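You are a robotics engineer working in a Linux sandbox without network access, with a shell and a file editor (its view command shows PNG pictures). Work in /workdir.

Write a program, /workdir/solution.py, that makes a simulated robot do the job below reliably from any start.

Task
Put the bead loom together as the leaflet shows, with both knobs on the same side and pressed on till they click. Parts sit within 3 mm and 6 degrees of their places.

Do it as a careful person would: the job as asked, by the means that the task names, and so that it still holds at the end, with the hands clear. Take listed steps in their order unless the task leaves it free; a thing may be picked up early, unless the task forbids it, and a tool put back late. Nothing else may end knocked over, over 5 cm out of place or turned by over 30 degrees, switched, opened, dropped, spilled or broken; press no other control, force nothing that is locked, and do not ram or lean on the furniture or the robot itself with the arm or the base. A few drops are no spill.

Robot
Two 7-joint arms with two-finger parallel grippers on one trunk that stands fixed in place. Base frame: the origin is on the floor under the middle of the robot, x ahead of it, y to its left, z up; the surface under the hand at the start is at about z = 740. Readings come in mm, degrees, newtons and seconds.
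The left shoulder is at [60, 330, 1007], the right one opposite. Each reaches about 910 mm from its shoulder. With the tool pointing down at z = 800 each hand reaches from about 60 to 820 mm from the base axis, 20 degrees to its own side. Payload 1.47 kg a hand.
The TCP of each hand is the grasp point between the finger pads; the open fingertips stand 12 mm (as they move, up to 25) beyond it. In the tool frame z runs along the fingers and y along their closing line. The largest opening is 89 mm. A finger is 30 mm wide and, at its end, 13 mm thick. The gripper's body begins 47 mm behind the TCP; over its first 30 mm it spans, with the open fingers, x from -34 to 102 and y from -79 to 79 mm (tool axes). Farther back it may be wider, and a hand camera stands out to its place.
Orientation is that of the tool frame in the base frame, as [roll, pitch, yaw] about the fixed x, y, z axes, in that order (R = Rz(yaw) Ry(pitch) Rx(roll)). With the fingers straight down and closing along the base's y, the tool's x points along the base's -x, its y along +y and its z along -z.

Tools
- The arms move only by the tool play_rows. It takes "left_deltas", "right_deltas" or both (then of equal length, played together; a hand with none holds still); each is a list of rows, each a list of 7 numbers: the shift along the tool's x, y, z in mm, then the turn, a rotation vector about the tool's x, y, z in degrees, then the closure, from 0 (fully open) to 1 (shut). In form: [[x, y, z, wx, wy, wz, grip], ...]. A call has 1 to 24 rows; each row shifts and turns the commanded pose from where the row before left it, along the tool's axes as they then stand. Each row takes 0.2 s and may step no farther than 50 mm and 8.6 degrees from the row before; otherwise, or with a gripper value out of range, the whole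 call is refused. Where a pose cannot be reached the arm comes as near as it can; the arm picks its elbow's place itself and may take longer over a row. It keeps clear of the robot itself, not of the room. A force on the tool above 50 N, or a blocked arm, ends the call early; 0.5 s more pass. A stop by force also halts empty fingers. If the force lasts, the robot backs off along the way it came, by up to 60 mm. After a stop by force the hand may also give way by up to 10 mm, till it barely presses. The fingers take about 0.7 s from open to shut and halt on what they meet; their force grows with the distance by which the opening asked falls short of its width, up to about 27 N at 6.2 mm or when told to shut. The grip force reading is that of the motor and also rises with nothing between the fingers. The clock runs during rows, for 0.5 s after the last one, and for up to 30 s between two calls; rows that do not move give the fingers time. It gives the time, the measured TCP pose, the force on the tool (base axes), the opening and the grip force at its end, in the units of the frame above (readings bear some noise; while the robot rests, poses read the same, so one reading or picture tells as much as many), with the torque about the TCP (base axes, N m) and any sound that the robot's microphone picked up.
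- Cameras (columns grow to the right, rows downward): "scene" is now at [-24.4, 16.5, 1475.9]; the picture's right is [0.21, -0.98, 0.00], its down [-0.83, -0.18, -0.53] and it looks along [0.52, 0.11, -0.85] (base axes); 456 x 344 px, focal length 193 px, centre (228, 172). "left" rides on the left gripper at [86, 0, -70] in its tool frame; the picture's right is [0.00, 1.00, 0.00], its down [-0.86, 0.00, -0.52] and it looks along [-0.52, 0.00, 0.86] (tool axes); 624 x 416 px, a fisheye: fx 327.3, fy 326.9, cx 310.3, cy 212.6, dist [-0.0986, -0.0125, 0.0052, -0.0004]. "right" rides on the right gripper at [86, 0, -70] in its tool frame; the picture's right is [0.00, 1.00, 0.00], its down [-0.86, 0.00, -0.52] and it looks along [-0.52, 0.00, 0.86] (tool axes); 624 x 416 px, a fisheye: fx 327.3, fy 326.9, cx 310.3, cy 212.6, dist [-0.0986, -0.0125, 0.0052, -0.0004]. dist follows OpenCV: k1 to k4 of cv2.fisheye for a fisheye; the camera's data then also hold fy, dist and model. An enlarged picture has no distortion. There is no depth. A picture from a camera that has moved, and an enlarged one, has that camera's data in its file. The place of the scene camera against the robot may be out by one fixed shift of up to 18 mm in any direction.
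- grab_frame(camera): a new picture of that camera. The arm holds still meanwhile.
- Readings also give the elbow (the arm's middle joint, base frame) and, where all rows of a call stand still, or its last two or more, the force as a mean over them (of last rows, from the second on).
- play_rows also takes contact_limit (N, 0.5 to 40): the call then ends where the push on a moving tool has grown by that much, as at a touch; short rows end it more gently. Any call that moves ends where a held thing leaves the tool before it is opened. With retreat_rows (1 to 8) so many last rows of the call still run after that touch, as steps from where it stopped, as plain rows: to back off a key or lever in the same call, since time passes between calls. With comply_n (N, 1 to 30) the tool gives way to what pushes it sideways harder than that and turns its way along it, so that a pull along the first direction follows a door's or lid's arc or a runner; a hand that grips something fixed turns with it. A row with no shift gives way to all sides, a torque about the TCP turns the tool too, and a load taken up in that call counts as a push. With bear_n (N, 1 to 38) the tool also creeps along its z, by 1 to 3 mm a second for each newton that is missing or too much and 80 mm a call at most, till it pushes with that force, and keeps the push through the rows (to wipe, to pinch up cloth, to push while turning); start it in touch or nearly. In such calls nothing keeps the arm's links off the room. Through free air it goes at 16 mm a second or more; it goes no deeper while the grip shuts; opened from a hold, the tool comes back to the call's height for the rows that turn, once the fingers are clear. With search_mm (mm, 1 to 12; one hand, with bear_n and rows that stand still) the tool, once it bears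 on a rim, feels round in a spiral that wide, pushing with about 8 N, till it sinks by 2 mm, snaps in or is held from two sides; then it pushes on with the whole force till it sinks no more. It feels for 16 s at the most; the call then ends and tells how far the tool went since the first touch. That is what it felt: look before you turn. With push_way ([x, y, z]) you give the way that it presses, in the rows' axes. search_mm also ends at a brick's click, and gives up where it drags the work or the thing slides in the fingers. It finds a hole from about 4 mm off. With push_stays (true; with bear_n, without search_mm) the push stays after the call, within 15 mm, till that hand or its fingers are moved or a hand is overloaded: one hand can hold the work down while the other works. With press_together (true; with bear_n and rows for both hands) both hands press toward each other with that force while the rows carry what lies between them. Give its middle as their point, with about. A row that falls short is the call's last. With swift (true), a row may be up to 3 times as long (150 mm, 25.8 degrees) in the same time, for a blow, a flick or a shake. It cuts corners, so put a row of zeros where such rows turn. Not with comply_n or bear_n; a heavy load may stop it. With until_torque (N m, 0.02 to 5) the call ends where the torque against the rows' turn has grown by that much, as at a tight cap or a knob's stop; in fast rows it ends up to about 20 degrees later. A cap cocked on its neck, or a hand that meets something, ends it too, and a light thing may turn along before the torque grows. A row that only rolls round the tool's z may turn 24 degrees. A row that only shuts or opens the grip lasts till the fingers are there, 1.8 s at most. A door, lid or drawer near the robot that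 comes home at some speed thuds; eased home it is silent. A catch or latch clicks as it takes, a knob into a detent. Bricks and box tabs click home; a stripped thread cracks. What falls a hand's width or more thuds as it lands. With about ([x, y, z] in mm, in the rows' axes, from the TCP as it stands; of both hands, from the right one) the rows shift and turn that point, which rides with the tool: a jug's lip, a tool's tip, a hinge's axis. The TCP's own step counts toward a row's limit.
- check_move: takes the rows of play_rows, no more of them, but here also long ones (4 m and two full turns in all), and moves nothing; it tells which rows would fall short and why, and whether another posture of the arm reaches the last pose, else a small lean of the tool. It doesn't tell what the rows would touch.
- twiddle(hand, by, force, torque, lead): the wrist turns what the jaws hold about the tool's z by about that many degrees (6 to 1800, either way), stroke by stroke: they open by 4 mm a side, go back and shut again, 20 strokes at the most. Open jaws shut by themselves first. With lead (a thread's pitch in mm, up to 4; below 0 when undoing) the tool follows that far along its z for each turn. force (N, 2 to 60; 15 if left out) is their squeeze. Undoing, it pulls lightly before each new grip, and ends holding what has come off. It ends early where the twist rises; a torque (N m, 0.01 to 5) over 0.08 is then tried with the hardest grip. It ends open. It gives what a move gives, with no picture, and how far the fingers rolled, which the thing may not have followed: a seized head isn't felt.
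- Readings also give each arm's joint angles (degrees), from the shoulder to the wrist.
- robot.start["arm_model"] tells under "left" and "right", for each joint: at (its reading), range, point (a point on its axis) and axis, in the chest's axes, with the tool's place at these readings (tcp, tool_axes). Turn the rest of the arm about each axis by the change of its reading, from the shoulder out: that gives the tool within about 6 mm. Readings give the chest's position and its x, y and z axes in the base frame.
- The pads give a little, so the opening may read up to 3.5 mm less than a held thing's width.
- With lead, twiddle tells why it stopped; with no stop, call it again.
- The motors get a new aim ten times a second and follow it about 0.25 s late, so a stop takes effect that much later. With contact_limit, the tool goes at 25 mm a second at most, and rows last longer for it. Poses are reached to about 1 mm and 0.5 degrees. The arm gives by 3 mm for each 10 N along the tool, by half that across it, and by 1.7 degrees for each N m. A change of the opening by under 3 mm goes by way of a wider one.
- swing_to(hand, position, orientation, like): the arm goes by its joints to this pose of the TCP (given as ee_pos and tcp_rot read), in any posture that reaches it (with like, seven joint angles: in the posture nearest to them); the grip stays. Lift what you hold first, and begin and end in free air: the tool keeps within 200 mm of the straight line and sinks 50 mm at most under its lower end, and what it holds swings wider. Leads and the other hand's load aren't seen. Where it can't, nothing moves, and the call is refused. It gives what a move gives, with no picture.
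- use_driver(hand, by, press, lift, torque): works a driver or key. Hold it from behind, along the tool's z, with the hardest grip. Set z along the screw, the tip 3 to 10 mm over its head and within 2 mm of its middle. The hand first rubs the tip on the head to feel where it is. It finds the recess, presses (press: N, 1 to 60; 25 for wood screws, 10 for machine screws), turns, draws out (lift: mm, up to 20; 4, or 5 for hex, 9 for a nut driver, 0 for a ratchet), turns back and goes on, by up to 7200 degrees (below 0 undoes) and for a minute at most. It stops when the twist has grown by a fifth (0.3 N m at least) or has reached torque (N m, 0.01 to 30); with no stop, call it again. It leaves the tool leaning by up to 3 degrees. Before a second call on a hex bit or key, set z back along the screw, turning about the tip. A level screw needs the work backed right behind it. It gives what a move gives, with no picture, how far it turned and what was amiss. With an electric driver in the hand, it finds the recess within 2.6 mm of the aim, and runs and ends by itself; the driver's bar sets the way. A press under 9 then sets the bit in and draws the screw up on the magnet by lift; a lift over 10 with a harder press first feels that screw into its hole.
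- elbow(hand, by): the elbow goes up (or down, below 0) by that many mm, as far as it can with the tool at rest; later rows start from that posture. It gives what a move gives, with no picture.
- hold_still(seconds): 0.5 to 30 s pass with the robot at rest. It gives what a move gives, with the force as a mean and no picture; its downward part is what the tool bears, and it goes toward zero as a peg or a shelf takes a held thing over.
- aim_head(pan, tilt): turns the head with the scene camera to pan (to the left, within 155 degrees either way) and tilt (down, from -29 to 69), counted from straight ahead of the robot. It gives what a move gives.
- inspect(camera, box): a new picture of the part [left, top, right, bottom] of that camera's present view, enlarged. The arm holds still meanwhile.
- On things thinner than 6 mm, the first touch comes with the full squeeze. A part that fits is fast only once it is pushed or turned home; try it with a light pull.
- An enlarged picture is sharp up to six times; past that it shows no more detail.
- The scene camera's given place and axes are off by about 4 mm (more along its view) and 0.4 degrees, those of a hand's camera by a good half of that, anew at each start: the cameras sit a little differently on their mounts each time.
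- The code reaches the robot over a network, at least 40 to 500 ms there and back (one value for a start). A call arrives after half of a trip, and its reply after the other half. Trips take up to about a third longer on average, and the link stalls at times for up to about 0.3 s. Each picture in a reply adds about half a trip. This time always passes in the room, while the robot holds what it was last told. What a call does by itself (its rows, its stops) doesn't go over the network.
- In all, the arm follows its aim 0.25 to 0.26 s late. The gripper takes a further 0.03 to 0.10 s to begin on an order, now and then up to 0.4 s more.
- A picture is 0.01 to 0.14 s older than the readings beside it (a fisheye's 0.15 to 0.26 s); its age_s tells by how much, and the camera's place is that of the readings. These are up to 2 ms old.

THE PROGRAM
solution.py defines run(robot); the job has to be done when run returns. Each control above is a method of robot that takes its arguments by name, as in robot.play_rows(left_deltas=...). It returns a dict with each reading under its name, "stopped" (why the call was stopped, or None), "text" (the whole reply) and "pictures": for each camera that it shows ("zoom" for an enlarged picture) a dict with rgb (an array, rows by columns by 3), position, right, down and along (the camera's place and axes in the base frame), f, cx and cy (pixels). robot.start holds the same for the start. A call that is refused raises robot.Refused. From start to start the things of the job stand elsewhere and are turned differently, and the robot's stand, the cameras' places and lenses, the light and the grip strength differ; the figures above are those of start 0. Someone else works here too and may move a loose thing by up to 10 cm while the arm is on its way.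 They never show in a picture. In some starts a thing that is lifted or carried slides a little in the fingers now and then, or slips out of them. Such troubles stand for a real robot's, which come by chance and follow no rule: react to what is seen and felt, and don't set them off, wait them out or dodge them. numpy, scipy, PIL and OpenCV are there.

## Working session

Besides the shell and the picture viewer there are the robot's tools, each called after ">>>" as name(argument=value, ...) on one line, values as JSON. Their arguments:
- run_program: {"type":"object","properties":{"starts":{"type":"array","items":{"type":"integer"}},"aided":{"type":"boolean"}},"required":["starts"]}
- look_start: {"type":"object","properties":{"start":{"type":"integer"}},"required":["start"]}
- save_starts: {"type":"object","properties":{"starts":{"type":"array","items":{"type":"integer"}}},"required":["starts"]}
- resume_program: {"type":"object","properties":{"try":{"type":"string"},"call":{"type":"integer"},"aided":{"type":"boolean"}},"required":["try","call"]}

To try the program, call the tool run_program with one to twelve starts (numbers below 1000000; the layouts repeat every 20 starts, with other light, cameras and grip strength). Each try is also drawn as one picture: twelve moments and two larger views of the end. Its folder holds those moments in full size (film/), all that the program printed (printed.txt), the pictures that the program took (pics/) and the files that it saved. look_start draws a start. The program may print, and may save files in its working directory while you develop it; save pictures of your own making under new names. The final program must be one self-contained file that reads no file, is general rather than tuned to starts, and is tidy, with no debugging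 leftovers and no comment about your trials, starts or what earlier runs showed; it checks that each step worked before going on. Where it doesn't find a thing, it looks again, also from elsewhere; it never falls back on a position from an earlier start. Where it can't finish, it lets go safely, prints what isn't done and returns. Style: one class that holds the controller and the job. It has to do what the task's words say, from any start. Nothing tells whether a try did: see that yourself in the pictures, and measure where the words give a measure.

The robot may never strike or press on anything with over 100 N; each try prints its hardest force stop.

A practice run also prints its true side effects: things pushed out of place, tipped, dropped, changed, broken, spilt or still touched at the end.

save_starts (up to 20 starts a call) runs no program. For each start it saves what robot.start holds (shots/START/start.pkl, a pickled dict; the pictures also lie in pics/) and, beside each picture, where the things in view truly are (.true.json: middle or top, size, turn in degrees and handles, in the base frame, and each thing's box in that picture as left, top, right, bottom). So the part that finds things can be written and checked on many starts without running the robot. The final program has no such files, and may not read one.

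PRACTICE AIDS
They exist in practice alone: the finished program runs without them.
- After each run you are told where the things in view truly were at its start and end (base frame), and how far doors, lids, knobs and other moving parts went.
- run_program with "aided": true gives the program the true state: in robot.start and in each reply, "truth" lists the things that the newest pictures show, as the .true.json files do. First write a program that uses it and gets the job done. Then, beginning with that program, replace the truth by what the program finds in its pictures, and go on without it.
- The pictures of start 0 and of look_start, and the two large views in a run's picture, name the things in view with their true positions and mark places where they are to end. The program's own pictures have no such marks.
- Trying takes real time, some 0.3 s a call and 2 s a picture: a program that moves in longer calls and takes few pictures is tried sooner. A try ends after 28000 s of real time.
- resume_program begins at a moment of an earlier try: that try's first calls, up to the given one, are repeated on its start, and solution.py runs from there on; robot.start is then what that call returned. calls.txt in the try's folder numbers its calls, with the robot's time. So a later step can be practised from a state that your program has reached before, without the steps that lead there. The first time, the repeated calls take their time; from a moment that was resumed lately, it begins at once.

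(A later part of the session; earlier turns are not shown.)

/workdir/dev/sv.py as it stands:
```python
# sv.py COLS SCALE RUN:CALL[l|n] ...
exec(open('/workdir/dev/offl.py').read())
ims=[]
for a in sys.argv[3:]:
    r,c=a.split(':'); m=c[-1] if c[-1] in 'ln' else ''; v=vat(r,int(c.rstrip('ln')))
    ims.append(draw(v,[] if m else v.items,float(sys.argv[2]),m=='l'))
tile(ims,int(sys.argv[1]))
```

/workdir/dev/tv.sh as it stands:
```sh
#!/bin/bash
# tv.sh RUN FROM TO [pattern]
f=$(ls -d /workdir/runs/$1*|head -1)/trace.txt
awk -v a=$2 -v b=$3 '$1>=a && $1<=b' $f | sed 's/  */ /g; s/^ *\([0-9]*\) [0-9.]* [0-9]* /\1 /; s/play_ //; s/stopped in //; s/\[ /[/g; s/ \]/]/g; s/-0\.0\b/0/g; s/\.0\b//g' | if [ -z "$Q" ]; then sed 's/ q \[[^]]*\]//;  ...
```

```bash
cd /workdir; W=170 dev/tv.sh 021_start11 200 470 '< measure_loom\|!\|> adv\|< insert\|bear' | sed 's/(\(left\|right\) hand).*//; s/< measure_loom True board//' | awk '/bear/{l=$0; next} /insert/{print $3,$4,l; next} {print}' | cut -c1-130| head -64; python dev/sv.py 3 1.0 021_start11:194 021_start11:203n 021_start11:252 021_start11:256 021_start11:260 021_start12:176
```

```text
insert False 200 . right 24 bear3 [422. -38.6 827.3] [-179.9 -0.2 -9.7] F [-0.6 -1.3 2.3] w 21.3 
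203 <396.3 -156.6 740.4|-0.1 0 -99.6>err[-0.7 -0.6 0.4] yaw -99/-99.6 tilt 0
insert False 209 . right 24 bear3 [421.2 -40.2 827.2] [-179.9 -0.2 -9.7] F [-1. -0.5 3.1] w 21.3 
212 <395.8 -158.2 740.4|-0.1 0 -99.7>err[-0.2 -1.2 0.4] yaw -99/-99.7 tilt 0
insert False 218 . right 24 bear3 [422.2 -42.5 827.2] [-179.9 -0.2 -9.7] F [-1.3 -0.4 3.2] w 21.3 
221 <395.3 -160.2 740.4|-0.1 0 -99.9>err[-0.7 -1.2 0.4] yaw -100/-99.9 tilt 0
insert False 225 . right 24 bear3 [420.2 -43.4 827.4] [-180. 0. -10.] F [-0.1 -0.4 3.5] w 21.3 
228 <395.1 -161.3 740.4|-0.1 0 -100>err[-0.9 -0.3 0.4] yaw -100/-100 tilt 0
insert False 234 . right 24 bear3 [421.4 -44.4 827.2] [179.9 -0.2 -10.2] F [-0.7 -0.9 3.1] w 21.3 
237 <395.2 -162.3 740.4|-0.1 0 -100.1>err[0.2 -0.3 0.4] yaw -100/-100.1 tilt 0
insert False 243 . right 24 bear3 [422.5 -47.8 827.4] [179.9 -0.1 -10.2] F [-0.8 -1.1 3.7] w 21.3 
245 ! place the roller does not go in
245 ! advance the roller does not go in
261 <394.7 -164.7 740.6|-0.1 0 -100.1>err[-0.2 0.3 0.6] yaw -100/-100.1 tilt 0
261 > advance slot:roller<-119.5 0 50.8|0 0 90>
269 <395.2 -163.6 740.5|-0.1 0.1 -100.3>err[0.2 1.4 0.5] yaw -100/-100.3 tilt 0
insert False 275 . right 24 bear3 [423.9 -36.6 822.7] [135.2 0. -10.2] F [-0.3 0.1 3.1] w 21.3 
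278 <395.5 -163.6 740.5|-0.1 0.1 -100.3>err[0.5 0.4 0.5] yaw -100/-100.3 tilt 0
insert False 284 . right 24 bear3 [423.6 -36.7 822.8] [135.2 0. -10.2] F [0.3 0. 3.3] w 21.3 
287 <395.7 -163.8 740.6|-0.1 0.2 -100.3>err[0.7 0.2 0.6] yaw -100/-100.3 tilt 0
insert False 293 . right 24 bear3 [425.3 -37.1 822.6] [135.1 0. -10.4] F [0.5 -0.9 2.4] w 21.3 
296 <396 -163.6 740.5|0 0.2 -100.4>err[1. 0.4 0.5] yaw -100/-100.4 tilt 0
insert False 302 . right 24 bear3 [423.5 -36.8 822.6] [135.1 -0.1 -10.4] F [1.2 -0.4 2.6] w 21.3 
305 <395.8 -163.9 740.6|0 0.2 -100.4>err[0.8 0.1 0.6] yaw -100/-100.4 tilt 0
insert False 311 . right 24 bear3 [424.4 -35.8 822.7] [135. -0.2 -10.4] F [-0.1 1.4 2.7] w 21.3 
314 <396.3 -162.9 740.6|0 0.2 -100.4>err[0.3 1. 0.6] yaw -100/-100.4 tilt 0
insert False 320 . right 24 bear3 [425.1 -36.8 822.5] [135. -0.2 -10.5] F [-0.5 -0.7 2.1] w 21.3 
322 ! place the roller does not go in
322 ! advance the roller does not go in
338 <395.8 -164.7 740.5|0 0.1 -100.3>err[-0.2 -0.7 0.5] yaw -100/-100.3 tilt 0
338 > advance slot:roller<-119.5 0 50.8|0 0 90>
345 <396 -166.3 740.5|-0.1 0.1 -100>err[0. -2.3 0.5] yaw -100/-100 tilt 0
insert False 351 . right 24 bear3 [420. -60.6 822.2] [-135. -0.3 -10.2] F [0.5 -1.1 3.] w 21.3 
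354 <395.3 -168.2 740.5|-0.1 0 -100.1>err[0.3 -2.2 0.5] yaw -100/-100.1 tilt 0
insert False 360 . right 24 bear3 [419.4 -62.5 822.5] [-135. -0.1 -10.4] F [-0.7 -1.2 2.] w 21.3 
363 <394.7 -170 740.5|-0.2 0 -100.2>err[0.7 -2. 0.5] yaw -100/-100.2 tilt 0
insert False 369 . right 24 bear3 [420.2 -64.8 822.5] [-135. 0. -10.4] F [0. -1.1 1.9] w 21.3 
372 <393.9 -172.3 740.5|-0.2 0 -100.3>err[-0.1 -1.3 0.5] yaw -101/-100.3 tilt 0
insert False 378 . right 24 bear3 [417.7 -66.9 822.4] [-134.9 -0.2 -10.4] F [0. 0. 3.3] w 21.3 
381 <393.2 -174.3 740.5|-0.3 0 -100.4>err[0.2 -2.3 0.5] yaw -101/-100.4 tilt 0
381 ! place the roller turned in the fingers
381 ! advance the roller turned in the fingers
397 <393 -172.6 740.6|-0.2 0 -100.9>err[-0. -0.6 0.6] yaw -101/-100.9 tilt 0
397 > advance slot:roller<-119.5 0 50.8|0 0 90>
405 <393.4 -173 740.6|-0.2 0 -100.9>err[0.4 -1. 0.6] yaw -101/-100.9 tilt 0
insert False 409 . right 24 bear3 [428.4 -51. 841.2] [162.3 29.1 -18.9] F [-0.6 -0.5 2.9] w 21.3 
412 <393.2 -174.8 740.6|-0.2 0 -101.1>err[0.2 -0.8 0.6] yaw -101/-101.1 tilt 0
insert False 416 . right 24 bear3 [428.4 -51.8 841.1] [162.3 29.2 -19.] F [-0.3 0. 3.9] w 21.3 
419 <393.1 -175.9 740.6|-0.2 0 -101.2>err[0.1 -0.9 0.6] yaw -101/-101.2 tilt 0
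insert False 423 . right 24 bear3 [429.9 -54.2 841.4] [162.4 29.3 -18.9] F [0. 0.2 3.7] w 21.3 
426 <392.7 -177.1 740.7|-0.3 0 -101.3>err[-0.3 -0.1 0.7] yaw -101/-101.3 tilt 0
insert False 432 . right 24 bear3 [426.7 -55.1 831.5] [162.2 29.1 -19.1] F [-0.5 -1.5 2.5] w 21.3 
435 <393.3 -181 740.7|-0.3 0 -102.9>err[-0.6 -10. 0.7] yaw -103/-102.9 tilt 0
insert False 441 . right 24 bear3 [432.5 -58.5 828.] [162.5 29.2 -21.] F [-0.8 -0.4 2.5] w 21.3 
444 <396.1 -174.8 740.7|-0.3 0 -104.6>err[1.1 -0.8 0.7] yaw -105/-104.6 tilt 0
insert False 450 . right 24 bear3 [438.8 -55.9 828.] [162.2 28.9 -22.6] F [-0.9 -0.4 3.3] w 21.3 
452 ! place the roller does not go in
452 ! advance the roller does not go in
468 < measure_loom False board<396.1 -174.8 740.7|-0.3 0 -104.6>err[17.1 45.2 0.7] yaw -115/-104.6 tilt 0
468 ! check_loom the board is not where it was
```

View /workdir/pics/z.png

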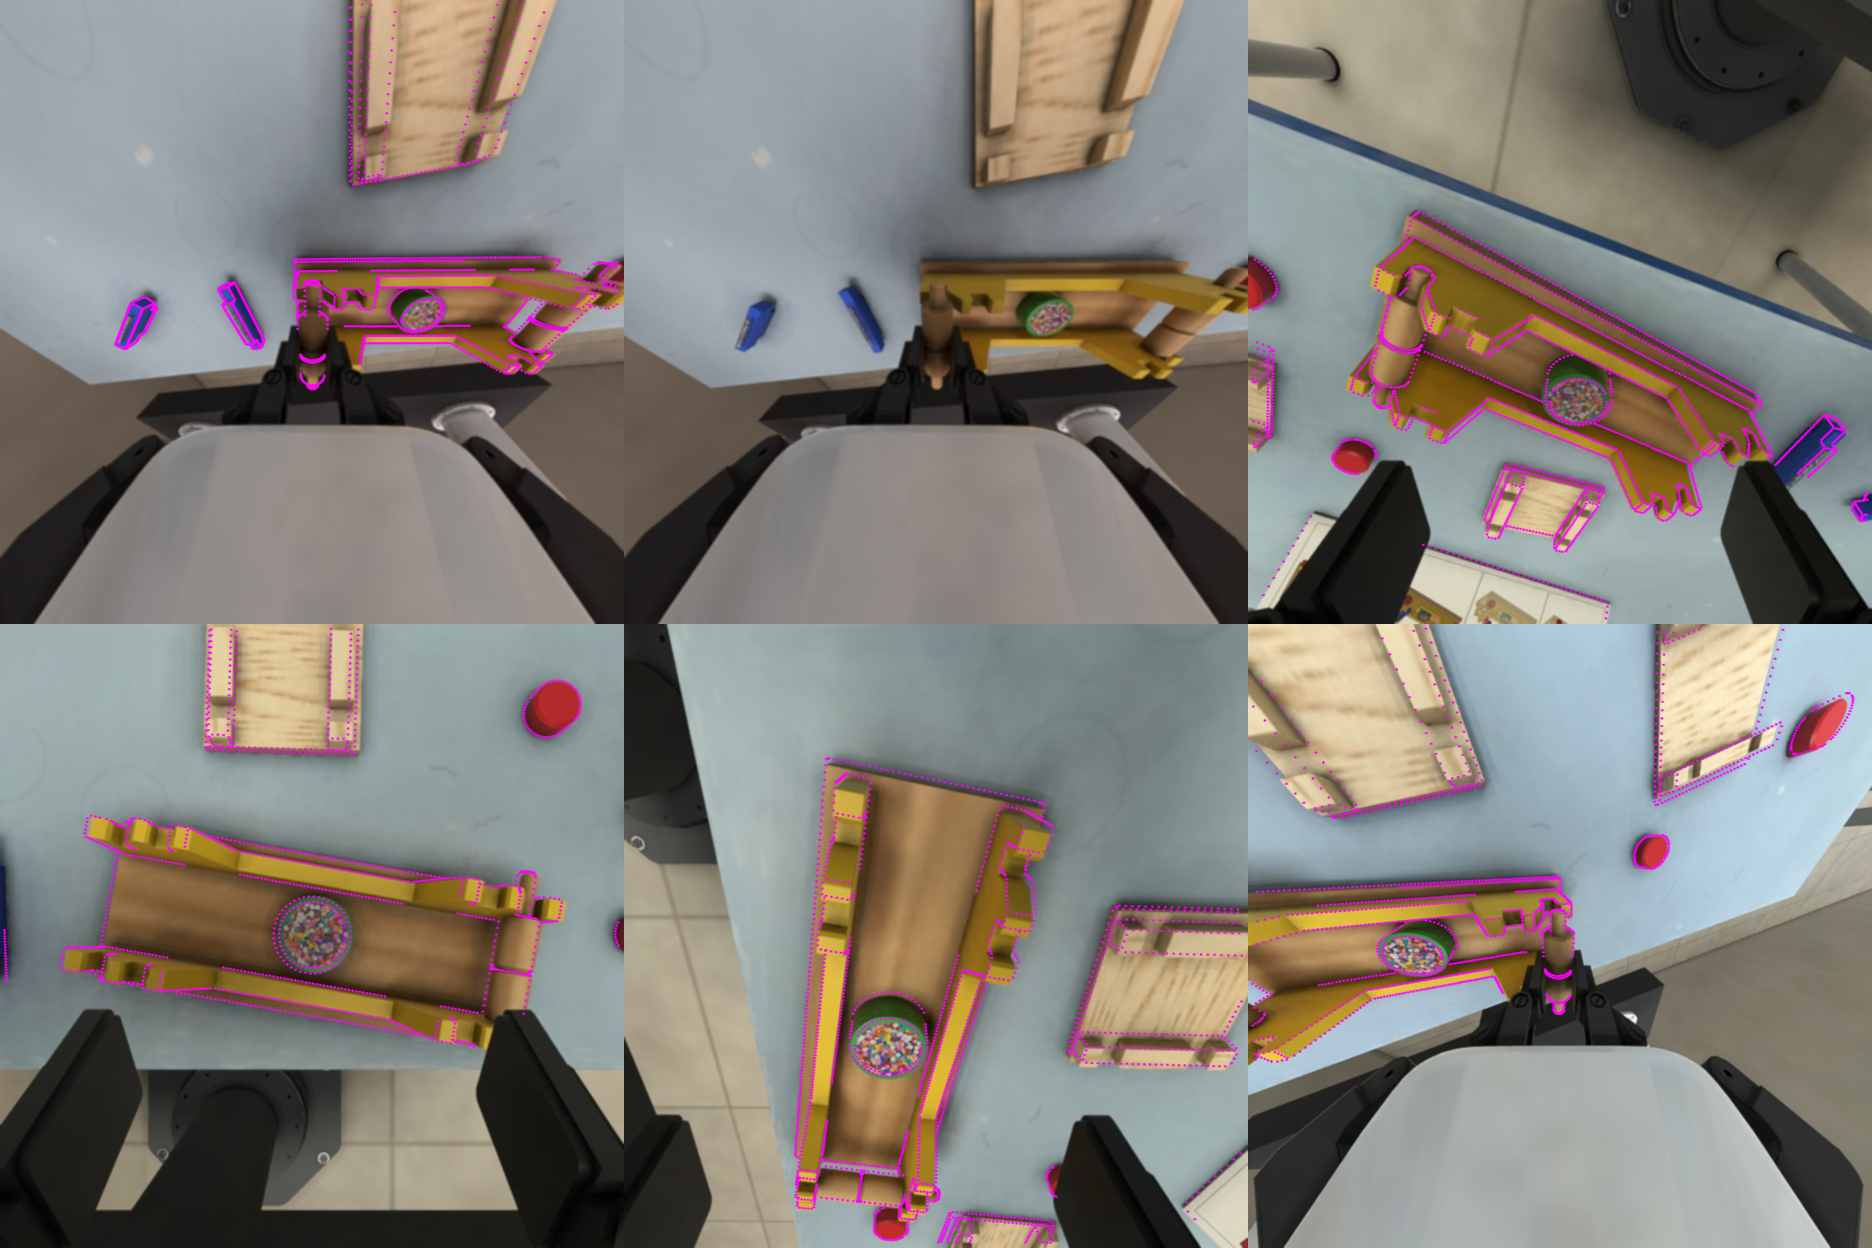

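```bash
cd /workdir; W=150 dev/tv.sh 021_start11 375 457 'fit\|< check_h\|!\|plan\|park\|^45[0-9] \.' | sed 's/(\(left\|right\) hand).*//' | awk '/^[0-9]* fit/{f=f" "$3; next} {print f, $0; f=""}' | sed 's/fit(\([0-9.]*\),[0-9]*)<[-0-9.]*/\1/g' | cut -c1-200; python dev/sv.py 3 1.0 021_start11:405 021_start11:435 021_start11:444
```

```text
 0.67 0.70 0.89 381 < check_hold view#62 <6 -0.1 30.5|-179.2 30 1.1>err[12.5 5.5 -8.8] yaw -101/-33.2 tilt 90
 0.88 381 ! place the roller turned in the fingers
 381 ! advance the roller turned in the fingers
 381 > park right
 0.94 0.89 0.63 0.96 0.56 0.95 0.71 0.80 0.49 397 < direct_plan plan(right,0.4,w22,grip<10.1 0.3 29.4|179.7 30 0.7>,<427.2 -49.5 819.7|162.4 29.3 -18.7>) 
 397 < direct_plan plan(right,0.4,w22,grip<10.1 0.3 29.4|179.7 30 0.7>,<427.2 -49.5 819.7|162.4 29.3 -18.7>) 
 397 > park left
 0.83 0.88 405 < check_hold view#66 <5.9 -0.1 30.5|-179.2 30 1>err[2.7 -4.6 -15.1] yaw -105/-10.8 tilt 61
 0.94 0.83 0.89 412 < check_hold view#67 <6 -0.1 30.5|-179.2 30 1.1>err[2.8 -4.9 -15.2] yaw -105/-10.9 tilt 61
 0.95 0.84 0.86 419 < check_hold view#68 <6 -0.1 30.6|-179.2 30 1>err[3.2 -4.3 -14.9] yaw -105/-11.1 tilt 61
 0.94 0.83 0.84 426 < check_hold view#69 <5.8 -0.1 30.3|-179.2 30 1>err[3.1 -4.7 -15.4] yaw -105/-11.1 tilt 61
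 0.94 0.71 0.75 435 < check_hold view#70 <5.7 0 30.3|-179.2 30 1.1>err[2.4 -4.2 -15.4] yaw -105/-11.4 tilt 61
 0.56 0.75 0.67 0.69 0.76 0.83 0.69 0.71 444 < check_hold view#71 <5.7 0 30.3|-179.2 30 1.1>err[2.6 -4.5 -15.5] yaw -106/-12.7 tilt 61
 0.51 0.91 450 . right 24 bear3 [438.8 -55.9 828.] [162.2 28.9 -22.6] F [-0.9 -0.4 3.3] w 21.3 
 451 . right 6 [439.1 -55.1 850.3] [162.2 29.5 -22.5] F [0.9 0.1 -0.5] w 21.3 
 452 . right 1 [438.1 -54.2 851.9] [162.8 29.5 -22.2] F [0.7 -1. -1.5] w 21.3 
 452 ! place the roller does not go in
 452 ! advance the roller does not go in
 452 > park right
 454 . right 24 [402. -459.8 1020.6] [180. 0.3 -0.2] F [0.6 0.6 0.3] w 21.3 
 455 . right 3 [402.2 -459.6 1020.5] [180. 0.3 -0.2] F [-0.3 -0.1 -0.5] w 21.3 
 456 . left 1 [400. 459.6 1020.3] [-179.7 0. -0.1] F [0.3 0.4 0.8] w 88.5 
```

View /workdir/pics/z.png

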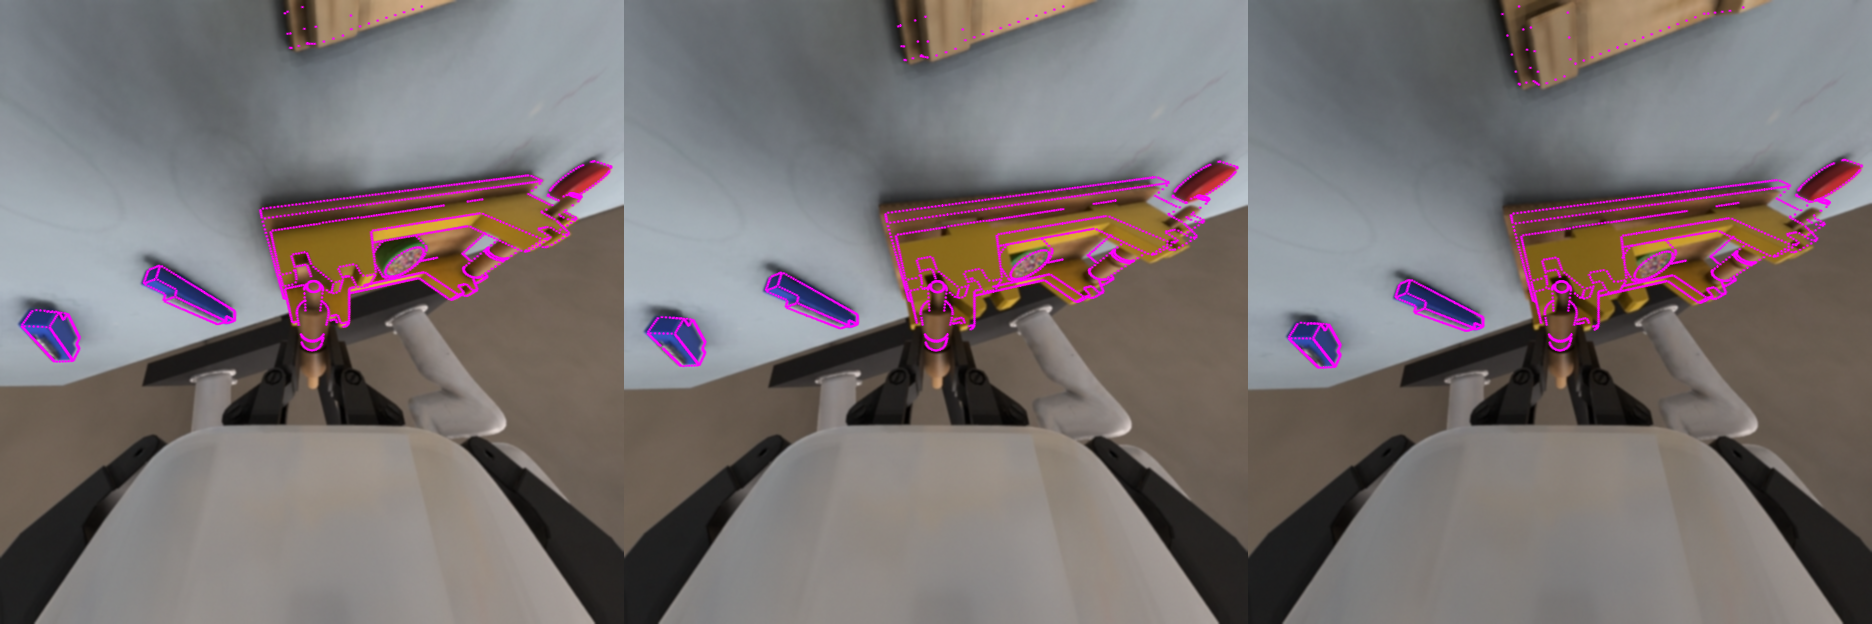

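```bash
cd /workdir; for r in 013_start0 013_start16; do cut -c1-220 runs/$r/printed.txt | head -24; done; for r in runs/02*; do echo $r; grep '< check_hold' $r/trace.txt | sed 's/.*err/err/' | awk -F'[][]' '{split($2,a," "); m=sqrt(a[1]^2+a[2]^2+a[3]^2); if(m>1.8) n++; t++} END{print n"/"t}'; done
```

```text
sealed bead pot w 47.6 f 26.5 | [0, 1, 0] 0 0.0 | [1, 1, 0] 0 0.0 | [0, 0, 0] 0 0.0 | [0, 0, 0] 0 0.0 | [1, 0, 0] 0 0.0 
warp comb w 11.9 f 27.7 | [0, 1, 0] 0 0.0 | [0, 1, -1] 0 0.0 | [0, 0, -1] 0 0.0 | [0, 1, 0] 0 0.0 | [0, 0, 0] 0 0.0 
warp comb w 11.7 f 27.2 | [-1, 0, -4] 2 0.0 | [-1, 0, -4] 2 0.0 | [-1, -1, -4] 2 0.0 | [-1, 0, -4] 2 0.0 | [-1, -1, -5] 2 0.0 
  MOVED in descent roller knob [514. -44. 749.] [514.0, -44.0, 749.0] stopped in row 16 (right hand): the force on the tool changed by as much as was asked; the commanded pose now lies on the row's line, as far along as 
refused it found no way there; nothing moved
  MOVED before loom side [565.  76. 778.] [562.0, 87.0, 778.0] 5.0
loom side w 12.3 f 26.7 | [0, -3, -33] 1 0.0 | [-1, -3, -32] 1 0.0 | [-1, -3, -32] 1 0.0 | [0, -3, -33] 1 0.0 | [-1, 2, -4] 15 0.0 
sealed bead pot w 47.5 f 27.9 | [0, 0, 0] 0 0.0 | [0, 0, 0] 0 0.0 | [-1, 0, 0] 0 0.0 | [0, 0, 0] 0 0.0 | [0, 0, 0] 0 0.0 
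warp comb w 11.9 f 27.7 | [0, -1, -96] 0 1.0 LOST None [417.  370.8 866.7] {'name': 'warp comb', 'centre': [417.0, 370.0, 755.0], 'size': [12.0, 96.0, 29.0], 'yaw': 136.0, 'tilt': 0, 'foot_top_z': [740.0, 770.0]}
warp comb w 12.1 f 27.8 | [0, 0, 0] 0 0.0 | [0, 0, -1] 0 0.0 | [0, 0, 0] 0 0.0 | [0, 0, 0] 0 0.0 | [0, -1, 0] 0 0.0 
roller knob w 31.2 f 27.6 | [0, 0, 0] 0 0.0 | [0, 0, 0] 0 0.0 | [0, 0, 0] 0 0.0 | [-48, 53, -88] 82 -142.0 LOST None [ 346.  -242.8  865.9] {'name': 'roller knob', 'centre': [305.0, -190.0, 756.0], 'size': [32.0, 32.0, 1
roller knob w 31.5 f 28.4 | [0, -1, 0] 0 0.0 | [0, 0, 0] 0 0.0 | [1, -1, 0] 0 0.0 | [0, 0, 0] 0 0.0 | [0, 0, 0] 0 0.0 
loom side w 11.9 f 27.9 | [0, 0, 0] 0 0.0 | [0, 0, -1] 0 0.0 | [-1, 0, 0] 0 0.0 | [0, 0, -1] 0 0.0 | [0, 0, 0] 0 0.0 
runs/020_start0
/25
runs/020_start16
4/30
runs/020_start4
/8
runs/020_start7
3/13
runs/021_start10
3/21
runs/021_start11
7/43
runs/021_start12
13/29
runs/021_start13
2/22
```

```bash
cd /workdir; for r in 021_start12 021_start10 021_start13; do W=150 dev/tv.sh $r 60 500 'fit\|< check_h\|> check_h\|> place' | awk '/> place/{k=$4} /> check_h/{f=""; next} /^[0-9]* fit/{f=f" "$3; next} /< check/{print k, f, $0; f=""}' | sed 's/fit(\([0-9.]*\),[0-9]*)<[-0-9.]*/\1/g; s/< check_hold//; s/slot://; s/<[-0-9.]* / /' | awk -F'[][]' '{split($2,a," "); m=sqrt(a[1]^2+a[2]^2+a[3]^2); if(m>1.5) print}' | cut -c1-200; grep '< calib' runs/$r/trace.txt | cut -c1-160; done
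```

```text
right  0.92 0.93 96  view#19  0.5 21.8|180 15 0>err[0.8 -2.4 -0.2] yaw -89/90.5 tilt 0
right  0.93 0.93 99  view#20  0.5 21.8|-180 15 0.1>err[0.6 -1.9 -0.2] yaw -102/77.9 tilt 0
right  0.93 0.93 163  view#35  0.1 14.9|0 0 -180>err[1.6 0.1 1.8] yaw -102/168 tilt 90
right  0.96 0.95 170  view#36  0.1 14.9|0 0 -180>err[1.3 -0.1 1.6] yaw -102/168.1 tilt 90
right  0.93 0.93 179  view#37  0.3 15|0 0.1 -180>err[1.4 0.3 2.] yaw -102/167.8 tilt 89
right  0.91 0.94 186  view#38  0.2 15|0 0 -180>err[1.7 0.5 1.9] yaw -102/167.7 tilt 90
right  0.93 0.92 195  view#39  0 15|0 0 180>err[0.9 0.1 2.4] yaw -102/167.7 tilt 89
right  0.95 0.95 204  view#40  0.1 15|0 0 -180>err[1.3 -0.1 2.1] yaw -102/167.8 tilt 89
right  0.74 0.79 233  view#44  0.6 15.2|0 0 180>err[1.4 -1.1 0.8] yaw -103/167.4 tilt 90
right  0.75 0.79 240  view#45  0.5 15.2|0 0 -180>err[1. -1.1 1.4] yaw -103/167.4 tilt 90
right  0.78 0.79 247  view#46  0.5 15|0 0 -180>err[1.3 -1.8 1.3] yaw -103/167.4 tilt 90
right  0.75 0.77 254  view#47  0.5 15.2|0 0 -180>err[0.9 -1. 1.2] yaw -103/167.1 tilt 90
right  0.72 0.78 274  view#51  0 25.1|144.9 -29.9 -125.4>err[-1. -2. 0.5] yaw 26/17.7 tilt 0
right  0.74 0.77 326  view#62  0 24.8|135.6 10.6 -79.3>err[0.5 -1.7 -0.] yaw 172/-12.8 tilt 0
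right  0.74 0.74 330  view#63  -0.1 24.5|135.7 10.6 -79.3>err[-0.1 1.5 0.5] yaw -103/76.8 tilt 90
right  0.74 0.74 342  view#67  -0.2 24.5|135.7 10.6 -79.3>err[-0.1 1.5 0.6] yaw -103/76.8 tilt 90
 63  139.3    29 < calibrate True [[-0.89, 0.64, 2.6, 0.07, -0.01, -0.04], [-1.15, 1.56, -1.98, 0.1, 0.22, 0.07]] table 740.29
left  0.92 0.91 116  view#23  -1 21|180 14.8 -0.2>err[0.2 -1.8 0.2] yaw -75/105.5 tilt 0
right  0.93 0.92 119  view#24  -0.5 20.8|180 14.8 -0.1>err[-0.1 -1.8 0.] yaw -93/86.6 tilt 0
right  0.93 0.93 126  view#25  -0.6 20.8|180 14.8 -0.1>err[-0.5 -2.8 0.2] yaw -93/86.6 tilt 0
right  0.93 0.97 150  view#30  -0.1 34.2|-180 -0.2 180>err[-0.3 -1.5 0.] yaw -94/-93.9 tilt 0
right  0.87 0.88 196  view#40  -0.2 15.6|-180 -15.1 179.9>err[1.2 -0.7 -0.6] yaw 87/-2.7 tilt 88
 80  173.0    35 < calibrate True [[1.65, -1.95, 4.37, 0.06, -0.13, -0.11], [0.41, 0.43, -0.62, -0.13, 0.39, 0.08]] table 740.42
left  0.96 0.98 126  view#22  -0.1 39.8|-180 0.1 180>err[0.4 -0.6 1.6] yaw -103/77.1 tilt 0
right  0.81 0.93 222  view#42  -0.1 24|-165.6 42.9 20.7>err[1.3 0.9 1.8] yaw -102/77.7 tilt 90
right  0.68 0.83 234  view#46  -0.1 24|-165.5 42.9 20.7>err[1.3 1. 1.9] yaw -102/77.6 tilt 90
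 72  176.7    31 < calibrate True [[3.28, 0.01, -3.19, -0.21, -0.06, -0.16], [-1.07, 1.08, 3.98, -0.03, 0.27, 0.05]] table 740.14
```

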